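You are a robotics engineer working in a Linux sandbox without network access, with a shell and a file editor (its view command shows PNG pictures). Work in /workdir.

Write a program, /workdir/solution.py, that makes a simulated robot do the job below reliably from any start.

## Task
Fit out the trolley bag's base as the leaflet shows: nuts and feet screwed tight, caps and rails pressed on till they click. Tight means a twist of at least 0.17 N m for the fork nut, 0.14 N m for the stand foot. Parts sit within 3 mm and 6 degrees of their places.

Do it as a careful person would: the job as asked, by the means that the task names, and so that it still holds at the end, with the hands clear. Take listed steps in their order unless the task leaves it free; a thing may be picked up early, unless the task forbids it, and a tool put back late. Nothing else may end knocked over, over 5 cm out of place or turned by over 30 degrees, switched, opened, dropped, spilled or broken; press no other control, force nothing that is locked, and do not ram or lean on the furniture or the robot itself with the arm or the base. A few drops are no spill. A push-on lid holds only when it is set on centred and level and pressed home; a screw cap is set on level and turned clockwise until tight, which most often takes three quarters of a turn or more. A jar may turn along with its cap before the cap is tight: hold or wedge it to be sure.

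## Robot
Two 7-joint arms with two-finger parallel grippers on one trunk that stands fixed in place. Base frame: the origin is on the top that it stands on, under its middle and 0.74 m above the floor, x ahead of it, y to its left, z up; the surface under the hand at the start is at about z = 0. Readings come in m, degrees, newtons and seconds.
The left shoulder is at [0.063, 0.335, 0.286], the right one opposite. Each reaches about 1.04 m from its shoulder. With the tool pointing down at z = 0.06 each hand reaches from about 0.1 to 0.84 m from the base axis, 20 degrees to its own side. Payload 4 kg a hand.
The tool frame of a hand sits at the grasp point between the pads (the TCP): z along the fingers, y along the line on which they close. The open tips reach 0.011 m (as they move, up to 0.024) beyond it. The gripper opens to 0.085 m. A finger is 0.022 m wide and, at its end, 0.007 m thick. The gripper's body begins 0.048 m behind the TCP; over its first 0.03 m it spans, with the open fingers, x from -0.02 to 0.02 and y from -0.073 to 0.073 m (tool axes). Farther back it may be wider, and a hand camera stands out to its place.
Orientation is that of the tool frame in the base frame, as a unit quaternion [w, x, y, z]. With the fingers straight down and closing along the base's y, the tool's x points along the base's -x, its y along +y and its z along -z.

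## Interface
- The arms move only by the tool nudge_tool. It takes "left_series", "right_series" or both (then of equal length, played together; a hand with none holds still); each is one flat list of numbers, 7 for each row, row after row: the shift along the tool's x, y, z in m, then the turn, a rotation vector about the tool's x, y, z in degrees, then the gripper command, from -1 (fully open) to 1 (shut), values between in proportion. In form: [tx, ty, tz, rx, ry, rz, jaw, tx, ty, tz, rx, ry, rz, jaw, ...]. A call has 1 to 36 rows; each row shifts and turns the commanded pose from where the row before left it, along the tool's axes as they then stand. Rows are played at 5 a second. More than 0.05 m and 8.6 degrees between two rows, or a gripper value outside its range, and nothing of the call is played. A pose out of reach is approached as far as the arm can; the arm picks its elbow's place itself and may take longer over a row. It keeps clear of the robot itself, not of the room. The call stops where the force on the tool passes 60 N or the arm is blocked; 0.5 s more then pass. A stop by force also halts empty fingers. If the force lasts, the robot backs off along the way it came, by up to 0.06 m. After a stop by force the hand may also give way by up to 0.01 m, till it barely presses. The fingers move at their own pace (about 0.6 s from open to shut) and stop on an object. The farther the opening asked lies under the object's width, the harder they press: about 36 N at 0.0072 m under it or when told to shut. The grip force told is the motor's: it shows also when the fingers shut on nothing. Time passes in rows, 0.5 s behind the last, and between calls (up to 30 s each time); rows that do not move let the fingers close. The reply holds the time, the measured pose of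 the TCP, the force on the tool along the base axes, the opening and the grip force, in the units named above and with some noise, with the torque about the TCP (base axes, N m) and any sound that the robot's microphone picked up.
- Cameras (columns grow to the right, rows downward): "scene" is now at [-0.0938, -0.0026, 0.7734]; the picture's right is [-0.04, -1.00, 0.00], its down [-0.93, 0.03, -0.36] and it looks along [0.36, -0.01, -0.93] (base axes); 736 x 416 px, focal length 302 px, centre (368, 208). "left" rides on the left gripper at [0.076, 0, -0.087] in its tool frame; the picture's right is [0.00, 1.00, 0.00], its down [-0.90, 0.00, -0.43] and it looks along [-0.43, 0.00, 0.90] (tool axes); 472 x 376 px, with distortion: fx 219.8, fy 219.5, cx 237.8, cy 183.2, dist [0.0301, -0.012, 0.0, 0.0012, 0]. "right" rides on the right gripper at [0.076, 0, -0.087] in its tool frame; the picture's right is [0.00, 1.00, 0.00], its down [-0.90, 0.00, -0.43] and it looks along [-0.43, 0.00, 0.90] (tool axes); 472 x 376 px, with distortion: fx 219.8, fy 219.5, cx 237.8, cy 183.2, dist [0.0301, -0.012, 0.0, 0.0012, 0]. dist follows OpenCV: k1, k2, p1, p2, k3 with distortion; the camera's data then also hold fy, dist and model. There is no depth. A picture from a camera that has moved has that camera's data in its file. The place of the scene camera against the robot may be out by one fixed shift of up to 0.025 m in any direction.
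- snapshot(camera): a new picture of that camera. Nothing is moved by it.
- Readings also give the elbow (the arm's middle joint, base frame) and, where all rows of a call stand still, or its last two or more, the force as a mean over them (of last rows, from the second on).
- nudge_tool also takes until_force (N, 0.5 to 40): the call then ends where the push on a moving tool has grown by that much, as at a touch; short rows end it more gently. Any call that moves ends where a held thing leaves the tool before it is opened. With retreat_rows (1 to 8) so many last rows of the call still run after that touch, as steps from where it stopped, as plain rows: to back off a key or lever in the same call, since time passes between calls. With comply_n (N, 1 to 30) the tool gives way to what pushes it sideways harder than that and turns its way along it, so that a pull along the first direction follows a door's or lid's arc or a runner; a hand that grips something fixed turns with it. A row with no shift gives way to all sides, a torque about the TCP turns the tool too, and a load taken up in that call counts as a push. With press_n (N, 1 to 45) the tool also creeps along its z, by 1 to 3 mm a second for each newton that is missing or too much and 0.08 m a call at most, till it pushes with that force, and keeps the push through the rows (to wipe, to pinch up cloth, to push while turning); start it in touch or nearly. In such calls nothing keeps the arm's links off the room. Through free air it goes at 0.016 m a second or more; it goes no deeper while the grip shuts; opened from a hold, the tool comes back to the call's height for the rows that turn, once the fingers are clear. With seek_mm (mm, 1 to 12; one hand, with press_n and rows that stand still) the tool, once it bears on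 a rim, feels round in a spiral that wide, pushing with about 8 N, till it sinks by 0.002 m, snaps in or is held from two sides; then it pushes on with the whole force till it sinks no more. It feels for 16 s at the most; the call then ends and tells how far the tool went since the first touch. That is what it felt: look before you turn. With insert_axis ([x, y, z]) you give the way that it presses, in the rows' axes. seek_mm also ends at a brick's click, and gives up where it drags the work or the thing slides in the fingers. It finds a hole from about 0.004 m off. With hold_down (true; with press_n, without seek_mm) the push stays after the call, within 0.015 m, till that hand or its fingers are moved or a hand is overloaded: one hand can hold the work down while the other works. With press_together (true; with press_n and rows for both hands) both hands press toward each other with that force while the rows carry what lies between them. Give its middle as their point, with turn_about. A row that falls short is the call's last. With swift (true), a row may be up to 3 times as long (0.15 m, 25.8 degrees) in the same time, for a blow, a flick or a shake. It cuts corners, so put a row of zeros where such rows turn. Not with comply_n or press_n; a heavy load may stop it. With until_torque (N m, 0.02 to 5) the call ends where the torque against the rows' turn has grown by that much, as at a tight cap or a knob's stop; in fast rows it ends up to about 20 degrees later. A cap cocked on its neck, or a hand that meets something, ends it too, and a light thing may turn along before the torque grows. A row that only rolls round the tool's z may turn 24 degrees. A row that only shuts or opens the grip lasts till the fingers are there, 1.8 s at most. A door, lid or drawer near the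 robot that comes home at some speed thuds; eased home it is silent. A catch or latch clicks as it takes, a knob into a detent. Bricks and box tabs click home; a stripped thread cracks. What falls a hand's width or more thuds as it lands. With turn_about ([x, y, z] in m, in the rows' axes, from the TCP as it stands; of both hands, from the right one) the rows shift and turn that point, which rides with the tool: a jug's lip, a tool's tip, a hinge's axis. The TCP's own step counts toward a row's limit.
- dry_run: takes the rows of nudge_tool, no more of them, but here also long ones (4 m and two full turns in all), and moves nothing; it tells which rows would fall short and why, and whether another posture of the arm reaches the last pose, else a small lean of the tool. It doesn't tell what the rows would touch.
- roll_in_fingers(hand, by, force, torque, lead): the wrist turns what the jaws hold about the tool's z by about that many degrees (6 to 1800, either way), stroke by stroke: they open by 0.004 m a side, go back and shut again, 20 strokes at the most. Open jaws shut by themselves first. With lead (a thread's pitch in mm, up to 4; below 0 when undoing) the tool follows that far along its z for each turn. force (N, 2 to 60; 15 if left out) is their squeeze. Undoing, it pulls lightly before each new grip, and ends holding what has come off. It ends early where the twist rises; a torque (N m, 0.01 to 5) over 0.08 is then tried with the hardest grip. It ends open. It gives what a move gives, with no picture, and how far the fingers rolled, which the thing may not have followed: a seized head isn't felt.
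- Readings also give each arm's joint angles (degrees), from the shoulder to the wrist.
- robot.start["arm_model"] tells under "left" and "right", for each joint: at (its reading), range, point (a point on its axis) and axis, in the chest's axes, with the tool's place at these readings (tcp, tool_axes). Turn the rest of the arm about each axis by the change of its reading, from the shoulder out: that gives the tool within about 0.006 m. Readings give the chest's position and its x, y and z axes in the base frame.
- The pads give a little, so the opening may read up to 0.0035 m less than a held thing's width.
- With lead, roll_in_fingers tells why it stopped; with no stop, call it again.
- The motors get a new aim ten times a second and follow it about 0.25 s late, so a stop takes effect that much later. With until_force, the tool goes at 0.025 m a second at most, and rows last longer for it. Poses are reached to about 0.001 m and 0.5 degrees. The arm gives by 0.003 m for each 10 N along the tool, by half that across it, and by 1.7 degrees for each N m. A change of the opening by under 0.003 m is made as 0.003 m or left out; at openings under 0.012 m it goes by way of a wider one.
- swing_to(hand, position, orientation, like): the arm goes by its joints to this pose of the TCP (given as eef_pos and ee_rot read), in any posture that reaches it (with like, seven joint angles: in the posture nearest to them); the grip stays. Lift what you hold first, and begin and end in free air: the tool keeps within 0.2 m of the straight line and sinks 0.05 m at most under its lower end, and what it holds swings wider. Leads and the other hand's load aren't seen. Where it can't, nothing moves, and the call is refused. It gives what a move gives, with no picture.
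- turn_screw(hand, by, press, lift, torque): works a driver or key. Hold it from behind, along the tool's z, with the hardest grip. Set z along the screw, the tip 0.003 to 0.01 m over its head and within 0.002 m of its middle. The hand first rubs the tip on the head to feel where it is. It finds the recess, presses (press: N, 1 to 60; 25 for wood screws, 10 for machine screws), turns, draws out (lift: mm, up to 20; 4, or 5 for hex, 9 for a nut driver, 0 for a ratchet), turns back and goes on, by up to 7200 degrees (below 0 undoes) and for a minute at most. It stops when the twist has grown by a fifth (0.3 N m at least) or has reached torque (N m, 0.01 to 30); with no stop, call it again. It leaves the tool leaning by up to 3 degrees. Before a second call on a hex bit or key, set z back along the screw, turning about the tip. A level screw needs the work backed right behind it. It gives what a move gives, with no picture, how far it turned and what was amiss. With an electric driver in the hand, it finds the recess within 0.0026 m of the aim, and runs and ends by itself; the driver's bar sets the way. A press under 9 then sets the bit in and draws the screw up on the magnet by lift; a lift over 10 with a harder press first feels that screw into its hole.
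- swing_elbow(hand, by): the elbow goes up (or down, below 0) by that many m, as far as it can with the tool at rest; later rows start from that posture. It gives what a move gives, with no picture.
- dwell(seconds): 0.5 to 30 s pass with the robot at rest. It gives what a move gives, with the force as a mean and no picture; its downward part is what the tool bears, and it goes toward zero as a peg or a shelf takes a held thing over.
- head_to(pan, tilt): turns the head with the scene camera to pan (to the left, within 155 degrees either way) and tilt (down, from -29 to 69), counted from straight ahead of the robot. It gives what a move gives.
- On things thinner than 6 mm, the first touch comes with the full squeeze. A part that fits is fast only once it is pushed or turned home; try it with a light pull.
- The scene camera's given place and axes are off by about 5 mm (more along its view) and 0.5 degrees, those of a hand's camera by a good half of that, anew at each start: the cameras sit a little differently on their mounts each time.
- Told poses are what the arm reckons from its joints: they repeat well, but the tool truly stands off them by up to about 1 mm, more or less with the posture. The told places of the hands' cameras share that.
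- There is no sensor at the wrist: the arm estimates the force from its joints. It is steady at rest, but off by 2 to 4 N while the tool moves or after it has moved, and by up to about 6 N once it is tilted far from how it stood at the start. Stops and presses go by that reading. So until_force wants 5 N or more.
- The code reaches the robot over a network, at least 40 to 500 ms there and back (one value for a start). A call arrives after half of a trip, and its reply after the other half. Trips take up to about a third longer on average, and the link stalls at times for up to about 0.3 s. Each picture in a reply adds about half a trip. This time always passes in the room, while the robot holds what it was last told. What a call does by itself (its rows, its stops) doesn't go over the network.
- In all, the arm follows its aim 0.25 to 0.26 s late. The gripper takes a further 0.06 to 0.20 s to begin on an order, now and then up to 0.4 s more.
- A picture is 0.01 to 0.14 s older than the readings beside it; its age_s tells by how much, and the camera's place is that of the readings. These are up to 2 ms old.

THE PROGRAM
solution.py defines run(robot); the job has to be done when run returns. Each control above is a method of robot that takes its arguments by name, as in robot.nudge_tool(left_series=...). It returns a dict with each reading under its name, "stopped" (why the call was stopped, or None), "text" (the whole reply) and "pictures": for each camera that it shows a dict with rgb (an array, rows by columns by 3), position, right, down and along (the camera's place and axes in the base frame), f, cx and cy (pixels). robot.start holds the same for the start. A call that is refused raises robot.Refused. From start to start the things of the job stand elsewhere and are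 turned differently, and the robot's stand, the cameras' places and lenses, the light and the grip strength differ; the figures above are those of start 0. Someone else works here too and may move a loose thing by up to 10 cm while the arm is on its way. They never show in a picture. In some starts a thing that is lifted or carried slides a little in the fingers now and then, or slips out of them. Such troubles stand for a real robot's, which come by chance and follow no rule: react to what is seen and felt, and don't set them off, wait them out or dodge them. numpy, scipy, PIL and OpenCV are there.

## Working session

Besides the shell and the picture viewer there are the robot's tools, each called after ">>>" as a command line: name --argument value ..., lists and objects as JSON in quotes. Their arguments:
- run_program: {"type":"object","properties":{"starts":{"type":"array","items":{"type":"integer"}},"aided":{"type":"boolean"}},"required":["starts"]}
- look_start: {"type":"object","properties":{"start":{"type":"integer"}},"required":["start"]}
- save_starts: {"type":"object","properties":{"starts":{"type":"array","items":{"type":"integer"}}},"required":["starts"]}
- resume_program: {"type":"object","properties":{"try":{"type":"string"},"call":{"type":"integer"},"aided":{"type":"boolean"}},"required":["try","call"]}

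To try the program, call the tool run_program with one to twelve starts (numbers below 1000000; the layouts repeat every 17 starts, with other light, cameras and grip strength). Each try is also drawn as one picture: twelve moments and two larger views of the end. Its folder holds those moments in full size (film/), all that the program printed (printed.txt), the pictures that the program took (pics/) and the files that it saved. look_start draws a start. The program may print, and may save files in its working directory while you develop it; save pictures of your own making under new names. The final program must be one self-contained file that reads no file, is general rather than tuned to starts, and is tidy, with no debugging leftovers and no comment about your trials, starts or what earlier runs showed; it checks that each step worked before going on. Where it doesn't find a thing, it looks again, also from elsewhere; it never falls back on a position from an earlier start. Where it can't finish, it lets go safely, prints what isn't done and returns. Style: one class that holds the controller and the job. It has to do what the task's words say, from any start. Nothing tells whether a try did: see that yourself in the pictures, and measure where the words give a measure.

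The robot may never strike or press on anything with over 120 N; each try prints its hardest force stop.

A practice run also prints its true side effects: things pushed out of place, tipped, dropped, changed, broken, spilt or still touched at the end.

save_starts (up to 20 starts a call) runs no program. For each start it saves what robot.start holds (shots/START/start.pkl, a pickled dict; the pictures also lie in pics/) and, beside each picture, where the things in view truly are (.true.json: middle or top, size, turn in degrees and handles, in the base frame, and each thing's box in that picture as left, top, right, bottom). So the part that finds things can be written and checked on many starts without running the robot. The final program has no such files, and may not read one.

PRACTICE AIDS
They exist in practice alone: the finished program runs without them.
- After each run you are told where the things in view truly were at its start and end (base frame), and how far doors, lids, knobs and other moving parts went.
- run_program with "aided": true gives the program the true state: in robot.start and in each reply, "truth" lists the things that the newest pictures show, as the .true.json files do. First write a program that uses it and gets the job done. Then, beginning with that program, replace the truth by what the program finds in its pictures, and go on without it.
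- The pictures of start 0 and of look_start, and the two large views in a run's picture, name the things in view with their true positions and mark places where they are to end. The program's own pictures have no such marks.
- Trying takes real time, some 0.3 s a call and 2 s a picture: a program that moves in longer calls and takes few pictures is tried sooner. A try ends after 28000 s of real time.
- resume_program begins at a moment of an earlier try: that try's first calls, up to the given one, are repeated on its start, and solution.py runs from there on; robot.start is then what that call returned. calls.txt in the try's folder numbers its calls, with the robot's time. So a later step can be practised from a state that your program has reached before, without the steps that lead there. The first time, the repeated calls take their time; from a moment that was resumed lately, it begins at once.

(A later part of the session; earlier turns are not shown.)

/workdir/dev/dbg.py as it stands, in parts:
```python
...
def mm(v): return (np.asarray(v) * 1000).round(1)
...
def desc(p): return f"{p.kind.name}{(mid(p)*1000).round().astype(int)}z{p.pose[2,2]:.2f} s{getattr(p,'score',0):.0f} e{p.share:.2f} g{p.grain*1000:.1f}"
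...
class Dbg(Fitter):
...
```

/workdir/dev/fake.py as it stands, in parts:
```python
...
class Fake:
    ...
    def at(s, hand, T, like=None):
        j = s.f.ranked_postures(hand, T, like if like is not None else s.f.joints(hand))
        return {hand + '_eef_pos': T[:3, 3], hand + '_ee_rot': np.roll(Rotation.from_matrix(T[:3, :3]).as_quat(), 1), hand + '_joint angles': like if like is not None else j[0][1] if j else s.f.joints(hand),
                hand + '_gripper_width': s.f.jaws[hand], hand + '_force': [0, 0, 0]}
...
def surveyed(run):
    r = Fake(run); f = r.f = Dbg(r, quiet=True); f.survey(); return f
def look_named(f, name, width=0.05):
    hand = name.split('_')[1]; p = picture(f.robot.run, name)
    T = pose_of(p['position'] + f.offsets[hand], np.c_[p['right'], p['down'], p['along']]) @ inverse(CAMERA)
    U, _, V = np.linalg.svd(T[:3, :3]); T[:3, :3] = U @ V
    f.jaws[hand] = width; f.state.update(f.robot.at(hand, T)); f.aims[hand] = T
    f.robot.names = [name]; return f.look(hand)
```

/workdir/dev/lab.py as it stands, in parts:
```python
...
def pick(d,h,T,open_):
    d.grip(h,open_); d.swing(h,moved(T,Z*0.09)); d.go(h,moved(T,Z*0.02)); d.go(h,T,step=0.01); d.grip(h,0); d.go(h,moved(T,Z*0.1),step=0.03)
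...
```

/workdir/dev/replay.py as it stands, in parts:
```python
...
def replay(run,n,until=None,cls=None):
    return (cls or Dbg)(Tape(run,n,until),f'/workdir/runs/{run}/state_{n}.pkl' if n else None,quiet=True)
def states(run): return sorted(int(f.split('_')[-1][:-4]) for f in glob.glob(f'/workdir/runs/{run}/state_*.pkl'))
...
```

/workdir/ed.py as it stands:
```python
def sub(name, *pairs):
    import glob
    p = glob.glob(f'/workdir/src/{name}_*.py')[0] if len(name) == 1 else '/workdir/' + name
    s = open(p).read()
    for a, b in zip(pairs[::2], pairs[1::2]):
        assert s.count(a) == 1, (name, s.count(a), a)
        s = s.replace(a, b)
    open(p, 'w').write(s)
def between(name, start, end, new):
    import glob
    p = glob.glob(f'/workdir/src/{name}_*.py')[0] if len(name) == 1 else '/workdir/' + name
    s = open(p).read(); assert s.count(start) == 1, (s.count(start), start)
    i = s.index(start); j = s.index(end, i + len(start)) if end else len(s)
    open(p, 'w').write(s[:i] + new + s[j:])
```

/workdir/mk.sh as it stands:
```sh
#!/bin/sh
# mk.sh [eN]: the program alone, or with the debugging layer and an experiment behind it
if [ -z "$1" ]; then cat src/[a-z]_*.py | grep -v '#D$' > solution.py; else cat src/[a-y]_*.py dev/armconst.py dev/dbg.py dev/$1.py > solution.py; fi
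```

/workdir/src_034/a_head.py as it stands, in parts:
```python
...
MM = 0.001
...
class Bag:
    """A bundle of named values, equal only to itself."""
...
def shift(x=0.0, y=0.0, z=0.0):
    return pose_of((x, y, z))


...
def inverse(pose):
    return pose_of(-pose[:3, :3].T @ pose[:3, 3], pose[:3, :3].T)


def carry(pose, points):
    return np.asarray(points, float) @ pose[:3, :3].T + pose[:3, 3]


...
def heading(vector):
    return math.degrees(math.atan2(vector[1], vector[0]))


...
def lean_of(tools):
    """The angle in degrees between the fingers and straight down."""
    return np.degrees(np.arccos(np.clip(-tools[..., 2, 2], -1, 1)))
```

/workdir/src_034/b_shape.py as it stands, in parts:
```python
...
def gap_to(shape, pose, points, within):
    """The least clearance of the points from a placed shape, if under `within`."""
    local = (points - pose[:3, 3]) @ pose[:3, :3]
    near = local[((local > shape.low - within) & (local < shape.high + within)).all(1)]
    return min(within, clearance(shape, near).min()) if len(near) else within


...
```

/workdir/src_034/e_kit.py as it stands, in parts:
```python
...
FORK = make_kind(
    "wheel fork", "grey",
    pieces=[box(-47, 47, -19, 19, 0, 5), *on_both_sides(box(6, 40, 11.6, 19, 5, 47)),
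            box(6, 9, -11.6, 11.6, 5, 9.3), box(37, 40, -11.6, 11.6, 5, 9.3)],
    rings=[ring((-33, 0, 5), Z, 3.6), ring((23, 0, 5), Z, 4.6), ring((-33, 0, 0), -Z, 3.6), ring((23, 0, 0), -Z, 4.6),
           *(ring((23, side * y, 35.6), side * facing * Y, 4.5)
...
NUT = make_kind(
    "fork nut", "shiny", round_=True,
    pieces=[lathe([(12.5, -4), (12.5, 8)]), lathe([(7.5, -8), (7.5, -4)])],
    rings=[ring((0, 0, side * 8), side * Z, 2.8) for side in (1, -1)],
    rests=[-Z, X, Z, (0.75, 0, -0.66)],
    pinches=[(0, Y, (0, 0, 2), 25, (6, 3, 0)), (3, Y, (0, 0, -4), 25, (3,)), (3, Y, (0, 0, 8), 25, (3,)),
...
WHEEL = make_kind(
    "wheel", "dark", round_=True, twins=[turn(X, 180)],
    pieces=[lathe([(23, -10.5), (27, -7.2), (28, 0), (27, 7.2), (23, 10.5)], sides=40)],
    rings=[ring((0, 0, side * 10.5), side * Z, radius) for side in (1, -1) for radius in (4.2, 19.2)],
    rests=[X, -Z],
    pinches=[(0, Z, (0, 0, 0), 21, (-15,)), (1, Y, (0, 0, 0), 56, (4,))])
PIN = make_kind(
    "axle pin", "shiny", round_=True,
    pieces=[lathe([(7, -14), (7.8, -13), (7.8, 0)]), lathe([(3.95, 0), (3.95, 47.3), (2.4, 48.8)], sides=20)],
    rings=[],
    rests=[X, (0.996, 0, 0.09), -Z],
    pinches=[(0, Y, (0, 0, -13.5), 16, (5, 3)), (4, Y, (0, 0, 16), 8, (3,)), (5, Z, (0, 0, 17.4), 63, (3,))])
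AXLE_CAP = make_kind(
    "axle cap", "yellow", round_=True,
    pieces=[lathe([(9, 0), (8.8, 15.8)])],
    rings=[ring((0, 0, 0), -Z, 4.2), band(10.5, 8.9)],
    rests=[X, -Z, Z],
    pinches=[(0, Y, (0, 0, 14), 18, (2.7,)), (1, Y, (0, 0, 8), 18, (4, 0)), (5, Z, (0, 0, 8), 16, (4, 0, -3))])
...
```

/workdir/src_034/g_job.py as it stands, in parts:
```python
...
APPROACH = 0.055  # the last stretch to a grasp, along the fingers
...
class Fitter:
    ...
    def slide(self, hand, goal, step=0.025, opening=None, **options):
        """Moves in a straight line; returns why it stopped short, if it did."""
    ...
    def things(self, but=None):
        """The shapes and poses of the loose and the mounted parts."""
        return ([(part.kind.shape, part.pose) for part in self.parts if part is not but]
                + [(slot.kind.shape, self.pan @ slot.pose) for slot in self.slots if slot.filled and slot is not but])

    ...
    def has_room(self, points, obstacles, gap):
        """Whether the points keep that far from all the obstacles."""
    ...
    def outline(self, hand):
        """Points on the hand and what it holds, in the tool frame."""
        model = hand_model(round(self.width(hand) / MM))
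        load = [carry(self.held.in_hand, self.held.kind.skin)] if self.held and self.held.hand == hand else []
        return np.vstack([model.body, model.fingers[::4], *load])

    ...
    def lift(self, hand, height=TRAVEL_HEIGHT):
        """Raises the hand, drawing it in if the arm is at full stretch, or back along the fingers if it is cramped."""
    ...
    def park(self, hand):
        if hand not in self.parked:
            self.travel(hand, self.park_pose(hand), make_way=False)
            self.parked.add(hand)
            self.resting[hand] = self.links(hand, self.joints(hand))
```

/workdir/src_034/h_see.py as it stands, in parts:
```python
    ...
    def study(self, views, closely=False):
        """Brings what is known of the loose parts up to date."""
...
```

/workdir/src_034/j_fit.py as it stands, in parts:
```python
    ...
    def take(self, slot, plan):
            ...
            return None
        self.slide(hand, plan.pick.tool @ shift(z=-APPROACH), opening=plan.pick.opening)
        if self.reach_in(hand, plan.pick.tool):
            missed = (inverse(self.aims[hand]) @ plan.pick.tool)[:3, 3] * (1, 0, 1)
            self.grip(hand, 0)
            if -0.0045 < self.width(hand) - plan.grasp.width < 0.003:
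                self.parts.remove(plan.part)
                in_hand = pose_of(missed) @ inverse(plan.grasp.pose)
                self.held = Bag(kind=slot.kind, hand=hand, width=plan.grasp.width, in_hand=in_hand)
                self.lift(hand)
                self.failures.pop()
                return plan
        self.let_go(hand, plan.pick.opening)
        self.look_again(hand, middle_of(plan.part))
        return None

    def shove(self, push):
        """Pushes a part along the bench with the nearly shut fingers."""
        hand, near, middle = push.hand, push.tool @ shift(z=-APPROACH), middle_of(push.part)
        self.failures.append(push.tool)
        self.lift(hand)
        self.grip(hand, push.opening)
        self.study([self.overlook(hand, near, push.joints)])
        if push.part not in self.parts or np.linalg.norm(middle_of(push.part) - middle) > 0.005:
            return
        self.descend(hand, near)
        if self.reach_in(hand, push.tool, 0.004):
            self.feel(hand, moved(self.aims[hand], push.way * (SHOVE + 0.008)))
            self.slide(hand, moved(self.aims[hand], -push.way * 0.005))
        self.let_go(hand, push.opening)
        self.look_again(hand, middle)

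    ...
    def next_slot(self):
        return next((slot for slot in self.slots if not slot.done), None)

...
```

View /workdir/v/a.png

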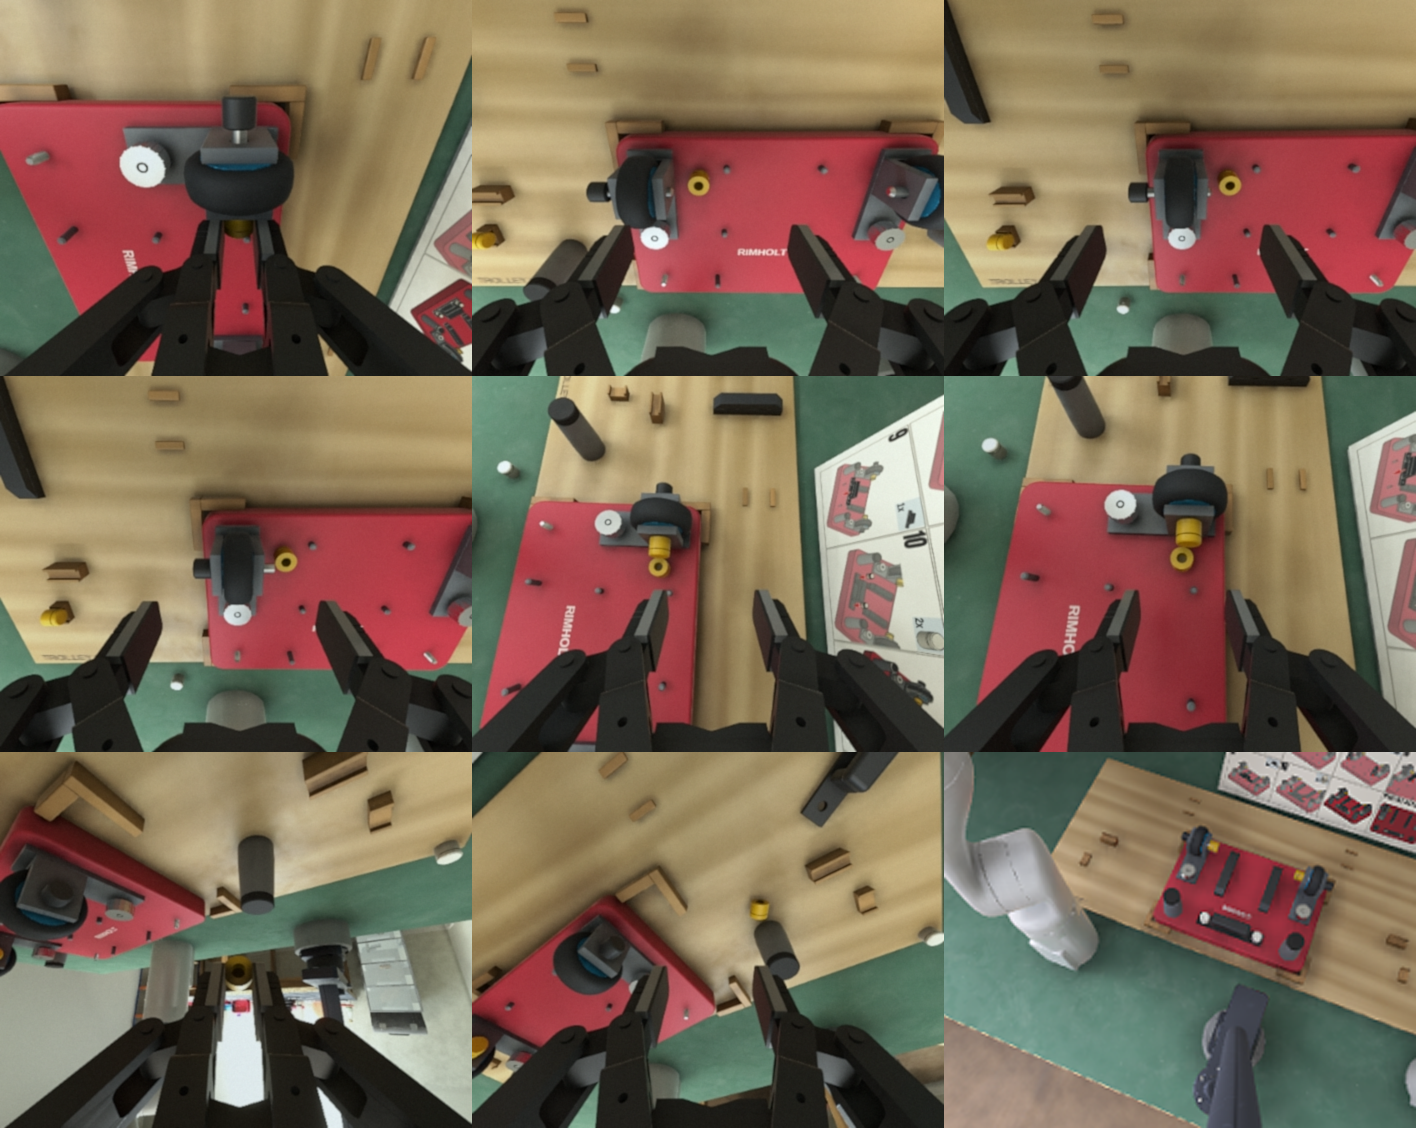

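```bash
cd /workdir; python3 - <<'E'
from ed import *
sub('j','''in_hand=in_hand)
                self.lift(hand)
                self.failures.pop()
''','''in_hand=in_hand)
                self.draw_out(hand)
                self.failures.pop()
''','''    def shove(self, push):
''','''    def draw_out(self, hand):
        """Lifts the gripped part, first drawing it back along the fingers if it might catch under another."""
        tool = self.aims[hand]
        points, steps = carry(tool, self.outline(hand)), np.arange(0.008, APPROACH, 0.006)[:, None, None]
        upward, backward = (self.has_room((points + steps * way).reshape(-1, 3), self.things(), gap)
                            for way, gap in ((Z, 4 * MM), (-tool[:3, 2], MM)))
        if backward and not upward:
            self.slide(hand, tool @ shift(z=-APPROACH), 0.015)
        self.lift(hand)

    def shove(self, push):
''')
E
cat > dev/y5.py <<'E'
exec(open('/workdir/dev/fake.py').read())
f=surveyed('035_start235')
for s in f.slots[:9]: s.filled=s.done=True
f.parts=[p for p in f.parts if p.kind not in (FORK,NUT,WHEEL,PIN,AXLE_CAP)]
f.park('right')
v1=look_named(f,'418_left'); v2=look_named(f,'421_left'); f.study([v1,v2],closely=True)
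plan=f.plan(f.slots[9]); hand=plan.pick.hand; T=plan.pick.tool
print('pick',hand,mm(T[:3,3]),lean_of(T),heading(T[:3,1]))
f.jaws[hand]=0.018; f.state.update(f.robot.at(hand,T)); f.aims[hand]=T
f.parts.remove(plan.part); f.held=Bag(kind=AXLE_CAP,hand=hand,width=plan.grasp.width,in_hand=inverse(plan.grasp.pose))
pts=carry(T,f.outline(hand)); steps=np.arange(0.008,APPROACH,0.006)[:,None,None]
for way in (Z,-T[:3,2]): print('gap',min(gap_to(s,p,(pts+steps*way).reshape(-1,3),0.02) for s,p in f.things()))
print('DRAW'); f.note=lambda name,k,r,t0: print('  to',mm(r[hand+'_eef_pos'])); f.draw_out(hand)
E
cat > dev/y6.py <<'E'
exec(open('/workdir/dev/replay.py').read())
import collections
count=collections.Counter()
for run in sys.argv[1:]:
    for n in states(run):
        f=Dbg(Bag(start={},Refused=End),f'/workdir/runs/{run}/state_{n}.pkl',quiet=True); f.log=lambda *a:None
        slot=f.next_slot()
        if slot.filled: continue
        plan=f.plan(slot)
        if not plan: continue
        hand,T=plan.pick.hand,plan.pick.tool; f.parts.remove(plan.part)
        f.state[hand+'_gripper_width']=plan.grasp.width; f.aims[hand]=T
        f.held=Bag(kind=slot.kind,hand=hand,width=plan.grasp.width,in_hand=inverse(plan.grasp.pose))
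        f.lift=lambda h:None; f.slide=lambda *a:(count.update(['back']),print(run,n,desc(plan.part),'lean',round(float(lean_of(T)))))
        f.draw_out(hand); count['all']+=1
print(count)
E
export OMP_NUM_THREADS=1 OPENBLAS_NUM_THREADS=1
(timeout 100 python3 dev/y6.py 032_start138 032_start140 032_start143 032_start136 032_start203 > v/y6.txt 2>&1 &) ; sleep 2
```

```text
(no output)
```

>>> save_starts --starts '[235]'

```text
shots/235: start.pkl, pics/000_scene.true.json, pics/000_right.true.json, pics/000_left.true.json
```

```bash
cd /workdir; export OMP_NUM_THREADS=1 OPENBLAS_NUM_THREADS=1; python3 dev/y5.py 2>&1 | grep -v "^[0-9]* t0\| part " | cut -c1-200; sleep 25; cat v/y6.txt
```

```text
   [26] PAN [289.8 219.4  37. ] 0.0031 cpu 38.0488
   [30]   + axle cap[347 285  46]z-1.00 s1146 e0.74 g0.8 
   [30] plan left axle cap[347 285  46]z-1.00 s1146 e0.74 g0.8 cost11.4 lean45 w18 open34 rest [1. 0. 0.]
pick left [346.5 268.   62.6] 45.21866354661813 -0.9454583931460079
gap -0.002037866369204222
gap 0.004300266185971473
DRAW
  to [345.9 229.  101.4]
  to [345.9 229.  150. ]
```

```bash
cd /workdir && ./mk.sh; awk 'length>120' solution.py; python3 -c "import solution" && cp solution.py final_036.py; diff final_034.py solution.py; wc -l solution.py; cat v/y6.txt | tail -20
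```

```text
1867c1867
<                 self.lift(hand)
---
>                 self.draw_out(hand)
1872a1873,1882
> 
>     def draw_out(self, hand):
>         """Lifts the gripped part, first drawing it back along the fingers if it might catch under another."""
>         tool = self.aims[hand]
>         points, steps = carry(tool, self.outline(hand)), np.arange(0.008, APPROACH, 0.006)[:, None, None]
>         upward, backward = (self.has_room((points + steps * way).reshape(-1, 3), self.things(), gap)
>                             for way, gap in ((Z, 4 * MM), (-tool[:3, 2], MM)))
>         if backward and not upward:
>             self.slide(hand, tool @ shift(z=-APPROACH), 0.015)
>         self.lift(hand)
2235 solution.py
```

>>> run_program --starts '[244,245,246,247,248,249,250,251,252,253,254,255]'

```text
start 244: the program ran to its end; ended at 1756 s after 605 calls; force stops 0; side effects: none; picture: runs/037_start244/film.png
truly, at the start (base frame, m): grab handle middle [0.437, -0.332, 0.026], turned 171.0 degrees; wheel fork middle [0.438, 0.261, 0.033], turned -74.0 degrees; trolley wheel middle [0.455, 0.185, 0.037], turned -126.0 degrees; axle pin middle [0.32, 0.308, 0.027], turned -180.0 degrees; wheel fork middle [0.45, -0.228, 0.033], turned -141.0 degrees; trolley wheel middle [0.455, -0.145, 0.037], turned -126.0 degrees; axle pin middle [0.321, -0.267, 0.027], turned 0.0 degrees; fork nut middle [0.283, 0.391, 0.017], turned -105.0 degrees; axle cap middle [0.267, 0.33, 0.026], turned 180.0 degrees; skid rail middle [0.481, 0.381, 0.018], turned -52.0 degrees; stand foot middle [0.075, 0.185, 0.031], turned -85.0 degrees; handle cap middle [0.204, 0.292, 0.016], turned 2.0 degrees; fork nut middle [0.16, -0.289, 0.012], turned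 87.0 degrees; axle cap middle [0.267, -0.29, 0.026], turned 0.0 degrees; skid rail middle [0.44, 0.315, 0.018], turned -90.0 degrees; stand foot middle [0.124, -0.1, 0.031], turned -172.0 degrees
truly, at the end (base frame, m): grab handle middle [0.224, 0.02, 0.054], turned -90.0 degrees; wheel fork middle [0.329, -0.087, 0.061], turned -90.0 degrees; trolley wheel middle [0.352, -0.088, 0.072], turned 180.0 degrees; axle pin middle [0.351, 0.13, 0.072], turned 180.0 degrees; wheel fork middle [0.329, 0.128, 0.061], turned -90.0 degrees; trolley wheel middle [0.351, 0.128, 0.072], turned 180.0 degrees; axle pin middle [0.352, -0.089, 0.072], turned 0.0 degrees; fork nut middle [0.296, 0.128, 0.051], turned -150.0 degrees; axle cap middle [0.352, -0.06, 0.072], turned -180.0 degrees; skid rail middle [0.323, 0.062, 0.046], turned -90.0 degrees; stand foot middle [0.224, -0.088, 0.068], turned -90.0 degrees; handle cap middle [0.224, 0.068, 0.05], turned 29.0 degrees; fork nut middle [0.296, -0.088, 0.051], turned 149.0 degrees; axle cap middle [0.351, 0.101, 0.072], turned 180.0 degrees; skid rail middle [0.323, -0.022, 0.046], turned -90.0 degrees; stand foot middle [0.224, 0.128, 0.068], turned -170.0 degrees
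All parts are fitted.

start 245: the program ran to its end; ended at 2015 s after 630 calls; force stops 0; side effects: none; picture: runs/037_start245/film.png
truly, at the start (base frame, m): grab handle middle [0.432, -0.244, 0.026], turned -19.0 degrees; wheel fork middle [0.437, 0.255, 0.033], turned -90.0 degrees; trolley wheel middle [0.455, 0.185, 0.037], turned -38.0 degrees; axle pin middle [0.32, 0.308, 0.027], turned -180.0 degrees; wheel fork middle [0.315, -0.437, 0.024], turned 72.0 degrees; trolley wheel middle [0.455, -0.145, 0.037], turned -38.0 degrees; axle pin middle [0.321, -0.267, 0.027], turned 0.0 degrees; fork nut middle [0.225, 0.357, 0.017], turned -96.0 degrees; axle cap middle [0.267, 0.33, 0.026], turned 180.0 degrees; skid rail middle [0.393, 0.397, 0.018], turned 5.0 degrees; stand foot middle [0.051, 0.198, 0.031], turned 36.0 degrees; handle cap middle [0.185, 0.316, 0.016], turned -166.0 degrees; fork nut middle [0.186, -0.431, 0.008], turned 24.0 degrees; axle cap middle [0.267, -0.29, 0.026], turned 0.0 degrees; skid rail middle [0.309, 0.403, 0.017], turned 162.0 degrees; stand foot middle [0.114, -0.125, 0.031], turned 143.0 degrees
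truly, at the end (base frame, m): grab handle middle [0.224, 0.021, 0.054], turned -90.0 degrees; wheel fork middle [0.329, -0.087, 0.061], turned -90.0 degrees; trolley wheel middle [0.351, 0.129, 0.072], turned -180.0 degrees; wheel fork middle [0.329, 0.129, 0.061], turned -90.0 degrees; trolley wheel middle [0.352, -0.086, 0.072], turned 180.0 degrees; fork nut middle [0.296, 0.129, 0.051], turned -133.0 degrees; axle cap middle [0.351, 0.101, 0.072], turned 179.0 degrees; skid rail middle [0.323, 0.063, 0.046], turned -90.0 degrees; stand foot middle [0.223, -0.087, 0.068], turned 55.0 degrees; handle cap middle [0.224, 0.069, 0.05], turned 164.0 degrees; fork nut middle [0.295, -0.087, 0.051], turned 63.0 degrees; axle cap middle [0.352, -0.059, 0.072], turned 0.0 degrees; skid rail middle [0.322, -0.021, 0.046], turned 90.0 degrees; stand foot middle [0.224, 0.129, 0.068], turned -136.0 degrees; handle cap middle [0.223, -0.027, 0.05], turned -45.0 degrees; lining middle [0.129, -0.706, 0.015], its own corners [[0.091, -0.736, 0.001], [0.041, -0.669, 0.001], [0.092, -0.667, 0.028], [0.211, -0.781, 0.001]], 31% lying open
All parts are fitted.

start 246: the program ran to its end; ended at 1880 s after 684 calls; force stops 0; side effects: none; picture: runs/037_start246/film.png
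truly, at the start (base frame, m): grab handle middle [0.377, -0.271, 0.025], turned 97.0 degrees; wheel fork middle [0.437, 0.355, 0.033], turned -90.0 degrees; trolley wheel middle [0.455, 0.285, 0.037], turned -61.0 degrees; axle pin middle [0.32, 0.408, 0.027], turned -180.0 degrees; wheel fork middle [0.458, -0.118, 0.033], turned -90.0 degrees; trolley wheel middle [0.455, -0.045, 0.037], turned -62.0 degrees; axle pin middle [0.32, -0.168, 0.027], turned 0.0 degrees; fork nut middle [0.151, 0.299, 0.008], turned 98.0 degrees; axle cap middle [0.267, 0.43, 0.026], turned 180.0 degrees; skid rail middle [0.395, 0.487, 0.018], turned 133.0 degrees; stand foot middle [0.132, 0.373, 0.016], turned -90.0 degrees; fork nut middle [0.134, -0.212, 0.008], turned 150.0 degrees; axle cap middle [0.267, -0.19, 0.026], turned 0.0 degrees; skid rail middle [0.44, 0.415, 0.018], turned -90.0 degrees; stand foot middle [0.252, -0.075, 0.04], turned 130.0 degrees; handle cap middle [0.033, -0.209, 0.007], turned 109.0 degrees
truly, at the end (base frame, m): grab handle middle [0.224, 0.119, 0.054], turned -90.0 degrees; wheel fork middle [0.329, 0.011, 0.061], turned -90.0 degrees; trolley wheel middle [0.352, 0.011, 0.072], turned 180.0 degrees; wheel fork middle [0.329, 0.227, 0.061], turned -90.0 degrees; trolley wheel middle [0.352, 0.226, 0.072], turned 0.0 degrees; axle pin middle [0.352, 0.009, 0.072], turned 0.0 degrees; fork nut middle [0.296, 0.011, 0.051], turned 78.0 degrees; axle cap middle [0.352, 0.199, 0.072], turned 0.0 degrees; skid rail middle [0.323, 0.161, 0.046], turned 90.0 degrees; stand foot middle [0.224, 0.011, 0.068], turned -10.0 degrees; handle cap middle [0.224, 0.071, 0.05], turned 35.0 degrees; fork nut middle [0.296, 0.227, 0.051], turned -179.0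 degrees; axle cap middle [0.352, 0.038, 0.072], turned 0.0 degrees; skid rail middle [0.323, 0.077, 0.046], turned -90.0 degrees; stand foot middle [0.224, 0.227, 0.068], turned 126.0 degrees; handle cap middle [0.224, 0.167, 0.05], turned 146.0 degrees
Setback at the handle cap: the handle cap slipped out of the fingers.
Setback at the handle cap: the handle cap slipped out of the fingers.
Setback at the handle cap: the handle cap slipped out of the fingers.
All parts are fitted.

start 247: the program ran to its end; ended at 1696 s after 629 calls; force stops 0; side effects: none; picture: runs/037_start247/film.png
truly, at the start (base frame, m): grab handle middle [0.408, -0.375, 0.024], turned 132.0 degrees; wheel fork middle [0.437, 0.255, 0.033], turned -90.0 degrees; trolley wheel middle [0.455, 0.185, 0.037], turned -27.0 degrees; axle pin middle [0.32, 0.308, 0.027], turned -180.0 degrees; wheel fork middle [0.439, -0.231, 0.033], turned 36.0 degrees; trolley wheel middle [0.455, -0.145, 0.037], turned -28.0 degrees; axle pin middle [0.321, -0.267, 0.027], turned 0.0 degrees; fork nut middle [0.236, 0.208, 0.017], turned 138.0 degrees; axle cap middle [0.267, 0.33, 0.026], turned 180.0 degrees; skid rail middle [0.393, 0.384, 0.018], turned 71.0 degrees; stand foot middle [0.181, 0.215, 0.04], turned -113.0 degrees; handle cap middle [0.133, 0.188, 0.007], turned -9.0 degrees; fork nut middle [0.125, -0.248, 0.008], turned 93.0 degrees; axle cap middle [0.267, -0.29, 0.026], turned 0.0 degrees; skid rail middle [0.398, 0.312, 0.018], turned 84.0 degrees; stand foot middle [0.125, -0.14, 0.031], turned 39.0 degrees
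truly, at the end (base frame, m): grab handle middle [0.224, 0.021, 0.054], turned -90.0 degrees; wheel fork middle [0.328, -0.087, 0.061], turned -90.0 degrees; trolley wheel middle [0.352, 0.129, 0.072], turned -1.0 degrees; axle pin middle [0.351, -0.089, 0.072], turned 0.0 degrees; wheel fork middle [0.329, 0.129, 0.061], turned -91.0 degrees; trolley wheel middle [0.351, -0.086, 0.072], turned 180.0 degrees; axle pin middle [0.352, 0.13, 0.072], turned 179.0 degrees; fork nut middle [0.296, 0.129, 0.051], turned 118.0 degrees; axle cap middle [0.351, -0.059, 0.072], turned 180.0 degrees; skid rail middle [0.323, -0.021, 0.046], turned 90.0 degrees; stand foot middle [0.223, -0.087, 0.068], turned -73.0 degrees; handle cap middle [0.224, 0.069, 0.05], turned -101.0 degrees; fork nut middle [0.295, -0.087, 0.051], turned -1.0 degrees; axle cap middle [0.352, 0.101, 0.072], turned 179.0 degrees; skid rail middle [0.323, 0.063, 0.046], turned 90.0 degrees; stand foot middle [0.224, 0.129, 0.068], turned 108.0 degrees
Setback at the fork nut: the fork nut slipped out of the fingers.
All parts are fitted.

start 248: the program ran to its end; ended at 1765 s after 679 calls; force stops 0; side effects: none; picture: runs/037_start248/film.png
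truly, at the start (base frame, m): grab handle middle [0.469, -0.377, 0.024], turned 102.0 degrees; wheel fork middle [0.309, 0.242, 0.033], turned -92.0 degrees; trolley wheel middle [0.455, 0.185, 0.037], turned -8.0 degrees; axle pin middle [0.32, 0.308, 0.027], turned -180.0 degrees; wheel fork middle [0.437, -0.215, 0.033], turned -90.0 degrees; trolley wheel middle [0.455, -0.145, 0.037], turned -8.0 degrees; axle pin middle [0.32, -0.268, 0.027], turned 0.0 degrees; fork nut middle [0.291, 0.387, 0.017], turned -120.0 degrees; axle cap middle [0.267, 0.33, 0.026], turned 180.0 degrees; skid rail middle [0.351, 0.405, 0.017], turned -165.0 degrees; stand foot middle [0.189, 0.358, 0.04], turned 163.0 degrees; handle cap middle [0.158, 0.285, 0.008], turned -60.0 degrees; fork nut middle [0.205, -0.342, 0.017], turned 118.0 degrees; axle cap middle [0.267, -0.29, 0.026], turned 0.0 degrees; skid rail middle [0.421, 0.318, 0.018], turned 92.0 degrees; stand foot middle [0.265, -0.237, 0.04], turned 26.0 degrees
truly, at the end (base frame, m): grab handle middle [0.224, 0.02, 0.054], turned -91.0 degrees; wheel fork middle [0.328, -0.088, 0.061], turned -90.0 degrees; trolley wheel middle [0.351, -0.088, 0.072], turned 180.0 degrees; wheel fork middle [0.329, 0.128, 0.061], turned -91.0 degrees; trolley wheel middle [0.352, 0.127, 0.072], turned 179.0 degrees; axle pin middle [0.351, -0.09, 0.072], turned 0.0 degrees; fork nut middle [0.295, -0.088, 0.051], turned 169.0 degrees; axle cap middle [0.351, -0.06, 0.072], turned -180.0 degrees; skid rail middle [0.322, -0.022, 0.046], turned 90.0 degrees; stand foot middle [0.223, -0.088, 0.068], turned 167.0 degrees; handle cap middle [0.223, -0.028, 0.05], turned -99.0 degrees; fork nut middle [0.296, 0.128, 0.051],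 turned 81.0 degrees; axle cap middle [0.352, 0.1, 0.072], turned 179.0 degrees; skid rail middle [0.323, 0.062, 0.046], turned 90.0 degrees; stand foot middle [0.224, 0.128, 0.068], turned 122.0 degrees; handle cap middle [0.224, 0.068, 0.05], turned 65.0 degrees
Setback at the skid rail: the skid rail slipped out of the fingers.
All parts are fitted.

start 249: the program ran to its end; ended at 2104 s after 810 calls; force stops 0; side effects: none; picture: runs/037_start249/film.png
truly, at the start (base frame, m): grab handle middle [0.437, -0.24, 0.026], turned -146.0 degrees; wheel fork middle [0.33, 0.469, 0.03], turned 165.0 degrees; trolley wheel middle [0.405, 0.235, 0.037], turned -93.0 degrees; axle pin middle [0.27, 0.358, 0.027], turned -180.0 degrees; wheel fork middle [0.317, -0.321, 0.031], turned -75.0 degrees; trolley wheel middle [0.405, -0.095, 0.037], turned -93.0 degrees; axle pin middle [0.27, -0.218, 0.027], turned 0.0 degrees; fork nut middle [0.205, 0.439, 0.017], turned 125.0 degrees; axle cap middle [0.217, 0.38, 0.026], turned 180.0 degrees; skid rail middle [0.436, 0.448, 0.018], turned -122.0 degrees; stand foot middle [-0.001, 0.425, 0.031], turned -12.0 degrees; handle cap middle [0.222, 0.234, 0.016], turned -133.0 degrees; fork nut middle [0.162, -0.384, 0.008], turned 26.0 degrees; axle cap middle [0.217, -0.24, 0.026], turned 0.0 degrees; skid rail middle [0.454, 0.369, 0.018], turned 109.0 degrees; stand foot middle [0.02, -0.127, 0.031], turned -178.0 degrees
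truly, at the end (base frame, m): grab handle middle [0.175, 0.07, 0.054], turned -90.0 degrees; wheel fork middle [0.28, -0.038, 0.061], turned -90.0 degrees; trolley wheel middle [0.302, 0.179, 0.072], turned -180.0 degrees; axle pin middle [0.303, -0.04, 0.072], turned -180.0 degrees; wheel fork middle [0.28, 0.178, 0.061], turned -90.0 degrees; trolley wheel middle [0.303, -0.037, 0.072], turned -180.0 degrees; axle pin middle [0.302, 0.18, 0.072], turned -180.0 degrees; fork nut middle [0.247, 0.178, 0.051], turned 88.0 degrees; axle cap middle [0.303, -0.01, 0.072], turned -180.0 degrees; skid rail middle [0.274, 0.112, 0.046], turned 90.0 degrees; stand foot middle [0.175, -0.038, 0.068], turned -136.0 degrees; handle cap middle [0.175, 0.118, 0.05], turned -152.0 degrees; fork nut middle [0.247, -0.038, 0.051], turned 25.0 degrees; axle cap middle [0.302, 0.15, 0.072], turned -180.0 degrees; skid rail middle [0.274, 0.028, 0.046], turned 90.0 degrees; stand foot middle [0.175, 0.178, 0.068], turned -166.0 degrees
Setback at the fork nut: the fork nut slipped out of the fingers.
Setback at the fork nut: the fork nut slipped out of the fingers.
Setback at the skid rail: the skid rail slipped out of the fingers.
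Setback at the handle cap: the handle cap slipped out of the fingers.
Setback at the handle cap: the handle cap slipped out of the fingers.
All parts are fitted.

start 250: the program ran to its end; ended at 1822 s after 675 calls; force stops 0; side effects: none; picture: runs/037_start250/film.png
truly, at the start (base frame, m): grab handle middle [0.382, -0.22, 0.026], turned 4.0 degrees; wheel fork middle [0.387, 0.305, 0.033], turned -90.0 degrees; trolley wheel middle [0.405, 0.235, 0.037], turned -40.0 degrees; axle pin middle [0.27, 0.358, 0.027], turned -180.0 degrees; wheel fork middle [0.329, -0.342, 0.029], turned -69.0 degrees; trolley wheel middle [0.405, -0.095, 0.037], turned -40.0 degrees; axle pin middle [0.271, -0.217, 0.027], turned 0.0 degrees; fork nut middle [0.017, 0.41, 0.008], turned -50.0 degrees; axle cap middle [0.217, 0.38, 0.026], turned 180.0 degrees; skid rail middle [0.458, 0.449, 0.017], turned -105.0 degrees; stand foot middle [0.206, 0.436, 0.04], turned -147.0 degrees; handle cap middle [0.235, 0.297, 0.016], turned 65.0 degrees; fork nut middle [0.097, -0.203, 0.008], turned 59.0 degrees; axle cap middle [0.217, -0.24, 0.026], turned 0.0 degrees; skid rail middle [0.39, 0.365, 0.018], turned -90.0 degrees; stand foot middle [0.148, -0.136, 0.04], turned -57.0 degrees
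truly, at the end (base frame, m): grab handle middle [0.174, 0.07, 0.054], turned 90.0 degrees; wheel fork middle [0.279, 0.178, 0.061], turned -90.0 degrees; trolley wheel middle [0.301, -0.038, 0.072], turned 180.0 degrees; axle pin middle [0.301, -0.04, 0.072], turned 180.0 degrees; wheel fork middle [0.279, -0.038, 0.061], turned -90.0 degrees; trolley wheel middle [0.301, 0.178, 0.072], turned -180.0 degrees; fork nut middle [0.246, -0.038, 0.051], turned 157.0 degrees; axle cap middle [0.302, -0.01, 0.072], turned 180.0 degrees; skid rail middle [0.273, 0.028, 0.046], turned 90.0 degrees; stand foot middle [0.174, -0.038, 0.068], turned 164.0 degrees; handle cap middle [0.174, 0.118, 0.05], turned 42.0 degrees; fork nut middle [0.245, 0.178, 0.051], turned 67.0 degrees; axle cap middle [0.301, 0.15, 0.072], turned 180.0 degrees; skid rail middle [0.273, 0.112, 0.046], turned -90.0 degrees; stand foot middle [0.173, 0.178, 0.068], turned 5.0 degrees; handle cap middle [0.174, 0.022, 0.05], turned 36.0 degrees
All parts are fitted.

start 251: the program ran to its end; ended at 1733 s after 625 calls; force stops 0; side effects: none; picture: runs/037_start251/film.png
truly, at the start (base frame, m): grab handle middle [0.412, -0.335, 0.026], turned 23.0 degrees; wheel fork middle [0.404, 0.165, 0.033], turned -98.0 degrees; trolley wheel middle [0.455, 0.085, 0.037], turned 5.0 degrees; axle pin middle [0.32, 0.208, 0.027], turned -180.0 degrees; wheel fork middle [0.407, -0.482, 0.03], turned -44.0 degrees; trolley wheel middle [0.455, -0.245, 0.037], turned 5.0 degrees; axle pin middle [0.321, -0.367, 0.027], turned 0.0 degrees; fork nut middle [0.238, 0.152, 0.017], turned 88.0 degrees; axle cap middle [0.267, 0.23, 0.026], turned 180.0 degrees; skid rail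 middle [0.342, 0.325, 0.009], turned -82.0 degrees; stand foot middle [0.084, 0.082, 0.031], turned 105.0 degrees; handle cap middle [0.217, 0.285, 0.016], turned -10.0 degrees; fork nut middle [0.225, -0.407, 0.017], turned 26.0 degrees; axle cap middle [0.267, -0.39, 0.026], turned 0.0 degrees; skid rail middle [0.44, 0.215, 0.018], turned -90.0 degrees; stand foot middle [0.271, -0.287, 0.04], turned 153.0 degrees
truly, at the end (base frame, m): grab handle middle [0.224, -0.079, 0.054], turned 89.0 degrees; wheel fork middle [0.33, 0.028, 0.061], turned -90.0 degrees; trolley wheel middle [0.352, 0.028, 0.072], turned 180.0 degrees; axle pin middle [0.352, 0.03, 0.072], turned 180.0 degrees; wheel fork middle [0.328, -0.187, 0.061], turned -91.0 degrees; trolley wheel middle [0.351, -0.187, 0.072], turned -1.0 degrees; axle pin middle [0.351, -0.189, 0.072], turned 179.0 degrees; fork nut middle [0.296, 0.029, 0.051], turned 38.0 degrees; axle cap middle [0.352, 0.001, 0.072], turned 180.0 degrees; skid rail middle [0.323, -0.121, 0.046], turned -90.0 degrees; stand foot middle [0.223, -0.187, 0.068], turned 96.0 degrees; handle cap middle [0.224, -0.031, 0.05], turned -92.0 degrees; fork nut middle [0.295, -0.187, 0.051], turned 28.0 degrees; axle cap middle [0.352, -0.16, 0.072], turned 179.0 degrees; skid rail middle [0.323, -0.037, 0.046], turned -90.0 degrees; stand foot middle [0.224, 0.029, 0.068], turned -124.0 degrees
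All parts are fitted.

start 252: the program ran to its end; ended at 1881 s after 606 calls; force stops 0; side effects: none; picture: runs/037_start252/film.png
truly, at the start (base frame, m): grab handle middle [0.393, -0.115, 0.026], turned -59.0 degrees; wheel fork middle [0.437, 0.455, 0.033], turned -90.0 degrees; trolley wheel middle [0.455, 0.385, 0.037], turned -46.0 degrees; axle pin middle [0.32, 0.508, 0.027], turned -180.0 degrees; wheel fork middle [0.484, -0.044, 0.033], turned -163.0 degrees; trolley wheel middle [0.455, 0.055, 0.037], turned -46.0 degrees; axle pin middle [0.32, -0.067, 0.027], turned 0.0 degrees; fork nut middle [0.258, 0.574, 0.017], turned -92.0 degrees; axle cap middle [0.267, 0.53, 0.026], turned 180.0 degrees; skid rail middle [0.435, 0.599, 0.018], turned 101.0 degrees; stand foot middle [0.238, 0.446, 0.04], turned -50.0 degrees; fork nut middle [0.117, -0.098, 0.008], turned -173.0 degrees; axle cap middle [0.267, -0.09, 0.026], turned 0.0 degrees; skid rail middle [0.44, 0.515, 0.018], turned -90.0 degrees; stand foot middle [0.272, 0.008, 0.04], turned 66.0 degrees; handle cap middle [0.186, -0.144, 0.016], turned 79.0 degrees
truly, at the end (base frame, m): grab handle middle [0.223, 0.221, 0.054], turned 90.0 degrees; wheel fork middle [0.327, 0.33, 0.061], turned -90.0 degrees; trolley wheel middle [0.351, 0.114, 0.072], turned -180.0 degrees; wheel fork middle [0.328, 0.113, 0.061], turned -90.0 degrees; trolley wheel middle [0.351, 0.329, 0.072], turned 180.0 degrees; fork nut middle [0.295, 0.113, 0.051], turned 111.0 degrees; axle cap middle [0.35, 0.141, 0.072], turned 0.0 degrees; skid rail middle [0.322, 0.179, 0.046], turned 90.0 degrees; stand foot middle [0.223, 0.113, 0.068], turned -163.0 degrees; handle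 cap middle [0.223, 0.173, 0.05], turned -149.0 degrees; fork nut middle [0.295, 0.329, 0.051], turned 77.0 degrees; axle cap middle [0.35, 0.302, 0.072], turned 180.0 degrees; skid rail middle [0.322, 0.263, 0.046], turned -90.0 degrees; stand foot middle [0.223, 0.329, 0.068], turned 119.0 degrees; handle cap middle [0.223, 0.269, 0.05], turned 147.0 degrees; lining middle [0.129, -0.506, 0.015], its own corners [[0.091, -0.536, 0.001], [0.041, -0.469, 0.001], [0.092, -0.467, 0.028], [0.211, -0.581, 0.001]], 31% lying open
Setback at the wheel fork: the wheel fork slipped out of the fingers.
All parts are fitted.

start 253: the program ran to its end; ended at 1707 s after 631 calls; force stops 0; side effects: none; picture: runs/037_start253/film.png
truly, at the start (base frame, m): grab handle middle [0.405, -0.276, 0.026], turned 176.0 degrees; wheel fork middle [0.387, 0.305, 0.033], turned -90.0 degrees; trolley wheel middle [0.405, 0.235, 0.037], turned 3.0 degrees; axle pin middle [0.27, 0.358, 0.027], turned -180.0 degrees; wheel fork middle [0.352, -0.211, 0.033], turned -86.0 degrees; trolley wheel middle [0.405, -0.095, 0.037], turned 3.0 degrees; axle pin middle [0.27, -0.218, 0.027], turned 0.0 degrees; fork nut middle [0.08, 0.237, 0.008], turned -49.0 degrees; axle cap middle [0.217, 0.38, 0.026], turned 180.0 degrees; skid rail middle [0.305, 0.453, 0.017], turned -157.0 degrees; stand foot middle [0.175, 0.302, 0.04], turned 91.0 degrees; fork nut middle [0.133, -0.2, 0.017], turned 107.0 degrees; axle cap middle [0.217, -0.24, 0.026], turned 0.0 degrees; skid rail middle [0.402, 0.404, 0.018], turned -134.0 degrees; stand foot middle [0.215, -0.182, 0.04], turned 2.0 degrees; handle cap middle [0.009, -0.22, 0.007], turned 33.0 degrees
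truly, at the end (base frame, m): grab handle middle [0.174, 0.069, 0.054], turned -90.0 degrees; wheel fork middle [0.278, -0.038, 0.061], turned -90.0 degrees; trolley wheel middle [0.301, -0.038, 0.072], turned -180.0 degrees; axle pin middle [0.301, -0.04, 0.072], turned -180.0 degrees; wheel fork middle [0.278, 0.178, 0.061], turned -90.0 degrees; trolley wheel middle [0.301, 0.177, 0.072], turned -180.0 degrees; axle pin middle [0.301, 0.18, 0.072], turned 0.0 degrees; fork nut middle [0.245, -0.038, 0.051], turned -73.0 degrees; axle cap middle [0.301, -0.011, 0.072], turned -179.0 degrees; skid rail middle [0.272, 0.028, 0.046], turned 90.0 degrees; stand foot middle [0.173, -0.038, 0.068], turned 150.0 degrees; handle cap middle [0.173, 0.022, 0.05], turned 54.0 degrees; fork nut middle [0.245, 0.178, 0.051], turned 76.0 degrees; axle cap middle [0.301, 0.15, 0.072], turned -180.0 degrees; skid rail middle [0.272, 0.112, 0.046], turned 90.0 degrees; stand foot middle [0.173, 0.178, 0.068], turned 97.0 degrees
All parts are fitted.

start 254: the program ran to its end; ended at 1880 s after 686 calls; force stops 0; side effects: none; picture: runs/037_start254/film.png
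truly, at the start (base frame, m): grab handle middle [0.391, -0.334, 0.024], turned -97.0 degrees; wheel fork middle [0.451, 0.343, 0.033], turned 176.0 degrees; trolley wheel middle [0.405, 0.235, 0.037], turned -24.0 degrees; axle pin middle [0.27, 0.358, 0.027], turned -180.0 degrees; wheel fork middle [0.33, -0.169, 0.033], turned -14.0 degrees; trolley wheel middle [0.405, -0.095, 0.037], turned -24.0 degrees; axle pin middle [0.271, -0.217, 0.027], turned 0.0 degrees; axle cap middle [0.217, 0.38, 0.026], turned 180.0 degrees; skid rail middle [0.39, 0.415, 0.018], turned -90.0 degrees; stand foot middle [0.2, 0.327, 0.04], turned 93.0 degrees; handle cap middle [0.114, 0.246, 0.008], turned 79.0 degrees; fork nut middle [0.108, -0.264, 0.012], turned 89.0 degrees; axle cap middle [0.217, -0.24, 0.026], turned 0.0 degrees; skid rail middle [0.308, 0.344, 0.018], turned -177.0 degrees; stand foot middle [0.14, -0.123, 0.04], turned -169.0 degrees; handle cap middle [0.063, -0.256, 0.007], turned -52.0 degrees
truly, at the end (base frame, m): grab handle middle [0.172, 0.07, 0.054], turned -90.0 degrees; wheel fork middle [0.278, -0.037, 0.061], turned -90.0 degrees; trolley wheel middle [0.301, 0.178, 0.072], turned -180.0 degrees; wheel fork middle [0.278, 0.179, 0.061], turned -90.0 degrees; trolley wheel middle [0.301, -0.036, 0.072], turned 180.0 degrees; axle pin middle [0.301, 0.18, 0.072], turned 180.0 degrees; fork nut middle [0.245, 0.178, 0.051], turned -119.0 degrees; axle cap middle [0.301, -0.009, 0.072], turned 0.0 degrees; skid rail middle [0.272, 0.112, 0.046], turned -90.0 degrees; stand foot middle [0.173, 0.178, 0.068], turned 102.0 degrees; handle cap middle [0.173, 0.022, 0.05], turned 51.0 degrees; fork nut middle [0.245, -0.038, 0.051], turned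 62.0 degrees; axle cap middle [0.301, 0.151, 0.072], turned -180.0 degrees; skid rail middle [0.272, 0.028, 0.046], turned 90.0 degrees; stand foot middle [0.173, -0.038, 0.068], turned -177.0 degrees; handle cap middle [0.173, 0.118, 0.05], turned 9.0 degrees
All parts are fitted.

start 255: the program ran to its end; ended at 1800 s after 678 calls; force stops 0; side effects: none; picture: runs/037_start255/film.png
truly, at the start (base frame, m): grab handle middle [0.442, -0.302, 0.026], turned 163.0 degrees; wheel fork middle [0.461, 0.282, 0.033], turned 100.0 degrees; trolley wheel middle [0.455, 0.085, 0.037], turned -29.0 degrees; axle pin middle [0.32, 0.208, 0.027], turned -180.0 degrees; wheel fork middle [0.341, -0.495, 0.024], turned -87.0 degrees; trolley wheel middle [0.455, -0.245, 0.037], turned -29.0 degrees; axle pin middle [0.32, -0.368, 0.027], turned 0.0 degrees; fork nut middle [0.061, 0.093, 0.008], turned 124.0 degrees; axle cap middle [0.267, 0.23, 0.026], turned 180.0 degrees; skid rail middle [0.392, 0.21, 0.018], turned 79.0 degrees; stand foot middle [0.06, 0.215, 0.031], turned -76.0 degrees; handle cap middle [0.187, 0.1, 0.016], turned 127.0 degrees; axle cap middle [0.267, -0.39, 0.026], turned 0.0 degrees; skid rail middle [0.349, 0.31, 0.016], turned -23.0 degrees; stand foot middle [0.235, -0.288, 0.04], turned -95.0 degrees; handle cap middle [0.227, -0.356, 0.016], turned -14.0 degrees
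truly, at the end (base frame, m): grab handle middle [0.224, -0.079, 0.054], turned -90.0 degrees; wheel fork middle [0.329, -0.188, 0.061], turned -90.0 degrees; trolley wheel middle [0.352, -0.188, 0.072], turned 179.0 degrees; axle pin middle [0.352, 0.03, 0.072], turned 180.0 degrees; wheel fork middle [0.329, 0.029, 0.061], turned -90.0 degrees; trolley wheel middle [0.352, 0.028, 0.072], turned 180.0 degrees; axle pin middle [0.352, -0.189, 0.072], turned 0.0 degrees; fork nut middle [0.296, -0.187, 0.051], turned 24.0 degrees; axle cap middle [0.352, 0.001, 0.072], turned 180.0 degrees; skid rail middle [0.323, -0.037, 0.046], turned 90.0 degrees; stand foot middle [0.224, -0.187, 0.068], turned -86.0 degrees; handle cap middle [0.224, -0.031, 0.05], turned 100.0 degrees; fork nut middle [0.296, 0.029, 0.051], turned -33.0 degrees; axle cap middle [0.352, -0.16, 0.072], turned 180.0 degrees; skid rail middle [0.323, -0.121, 0.046], turned -90.0 degrees; stand foot middle [0.224, 0.029, 0.068], turned -13.0 degrees
All parts are fitted.
```

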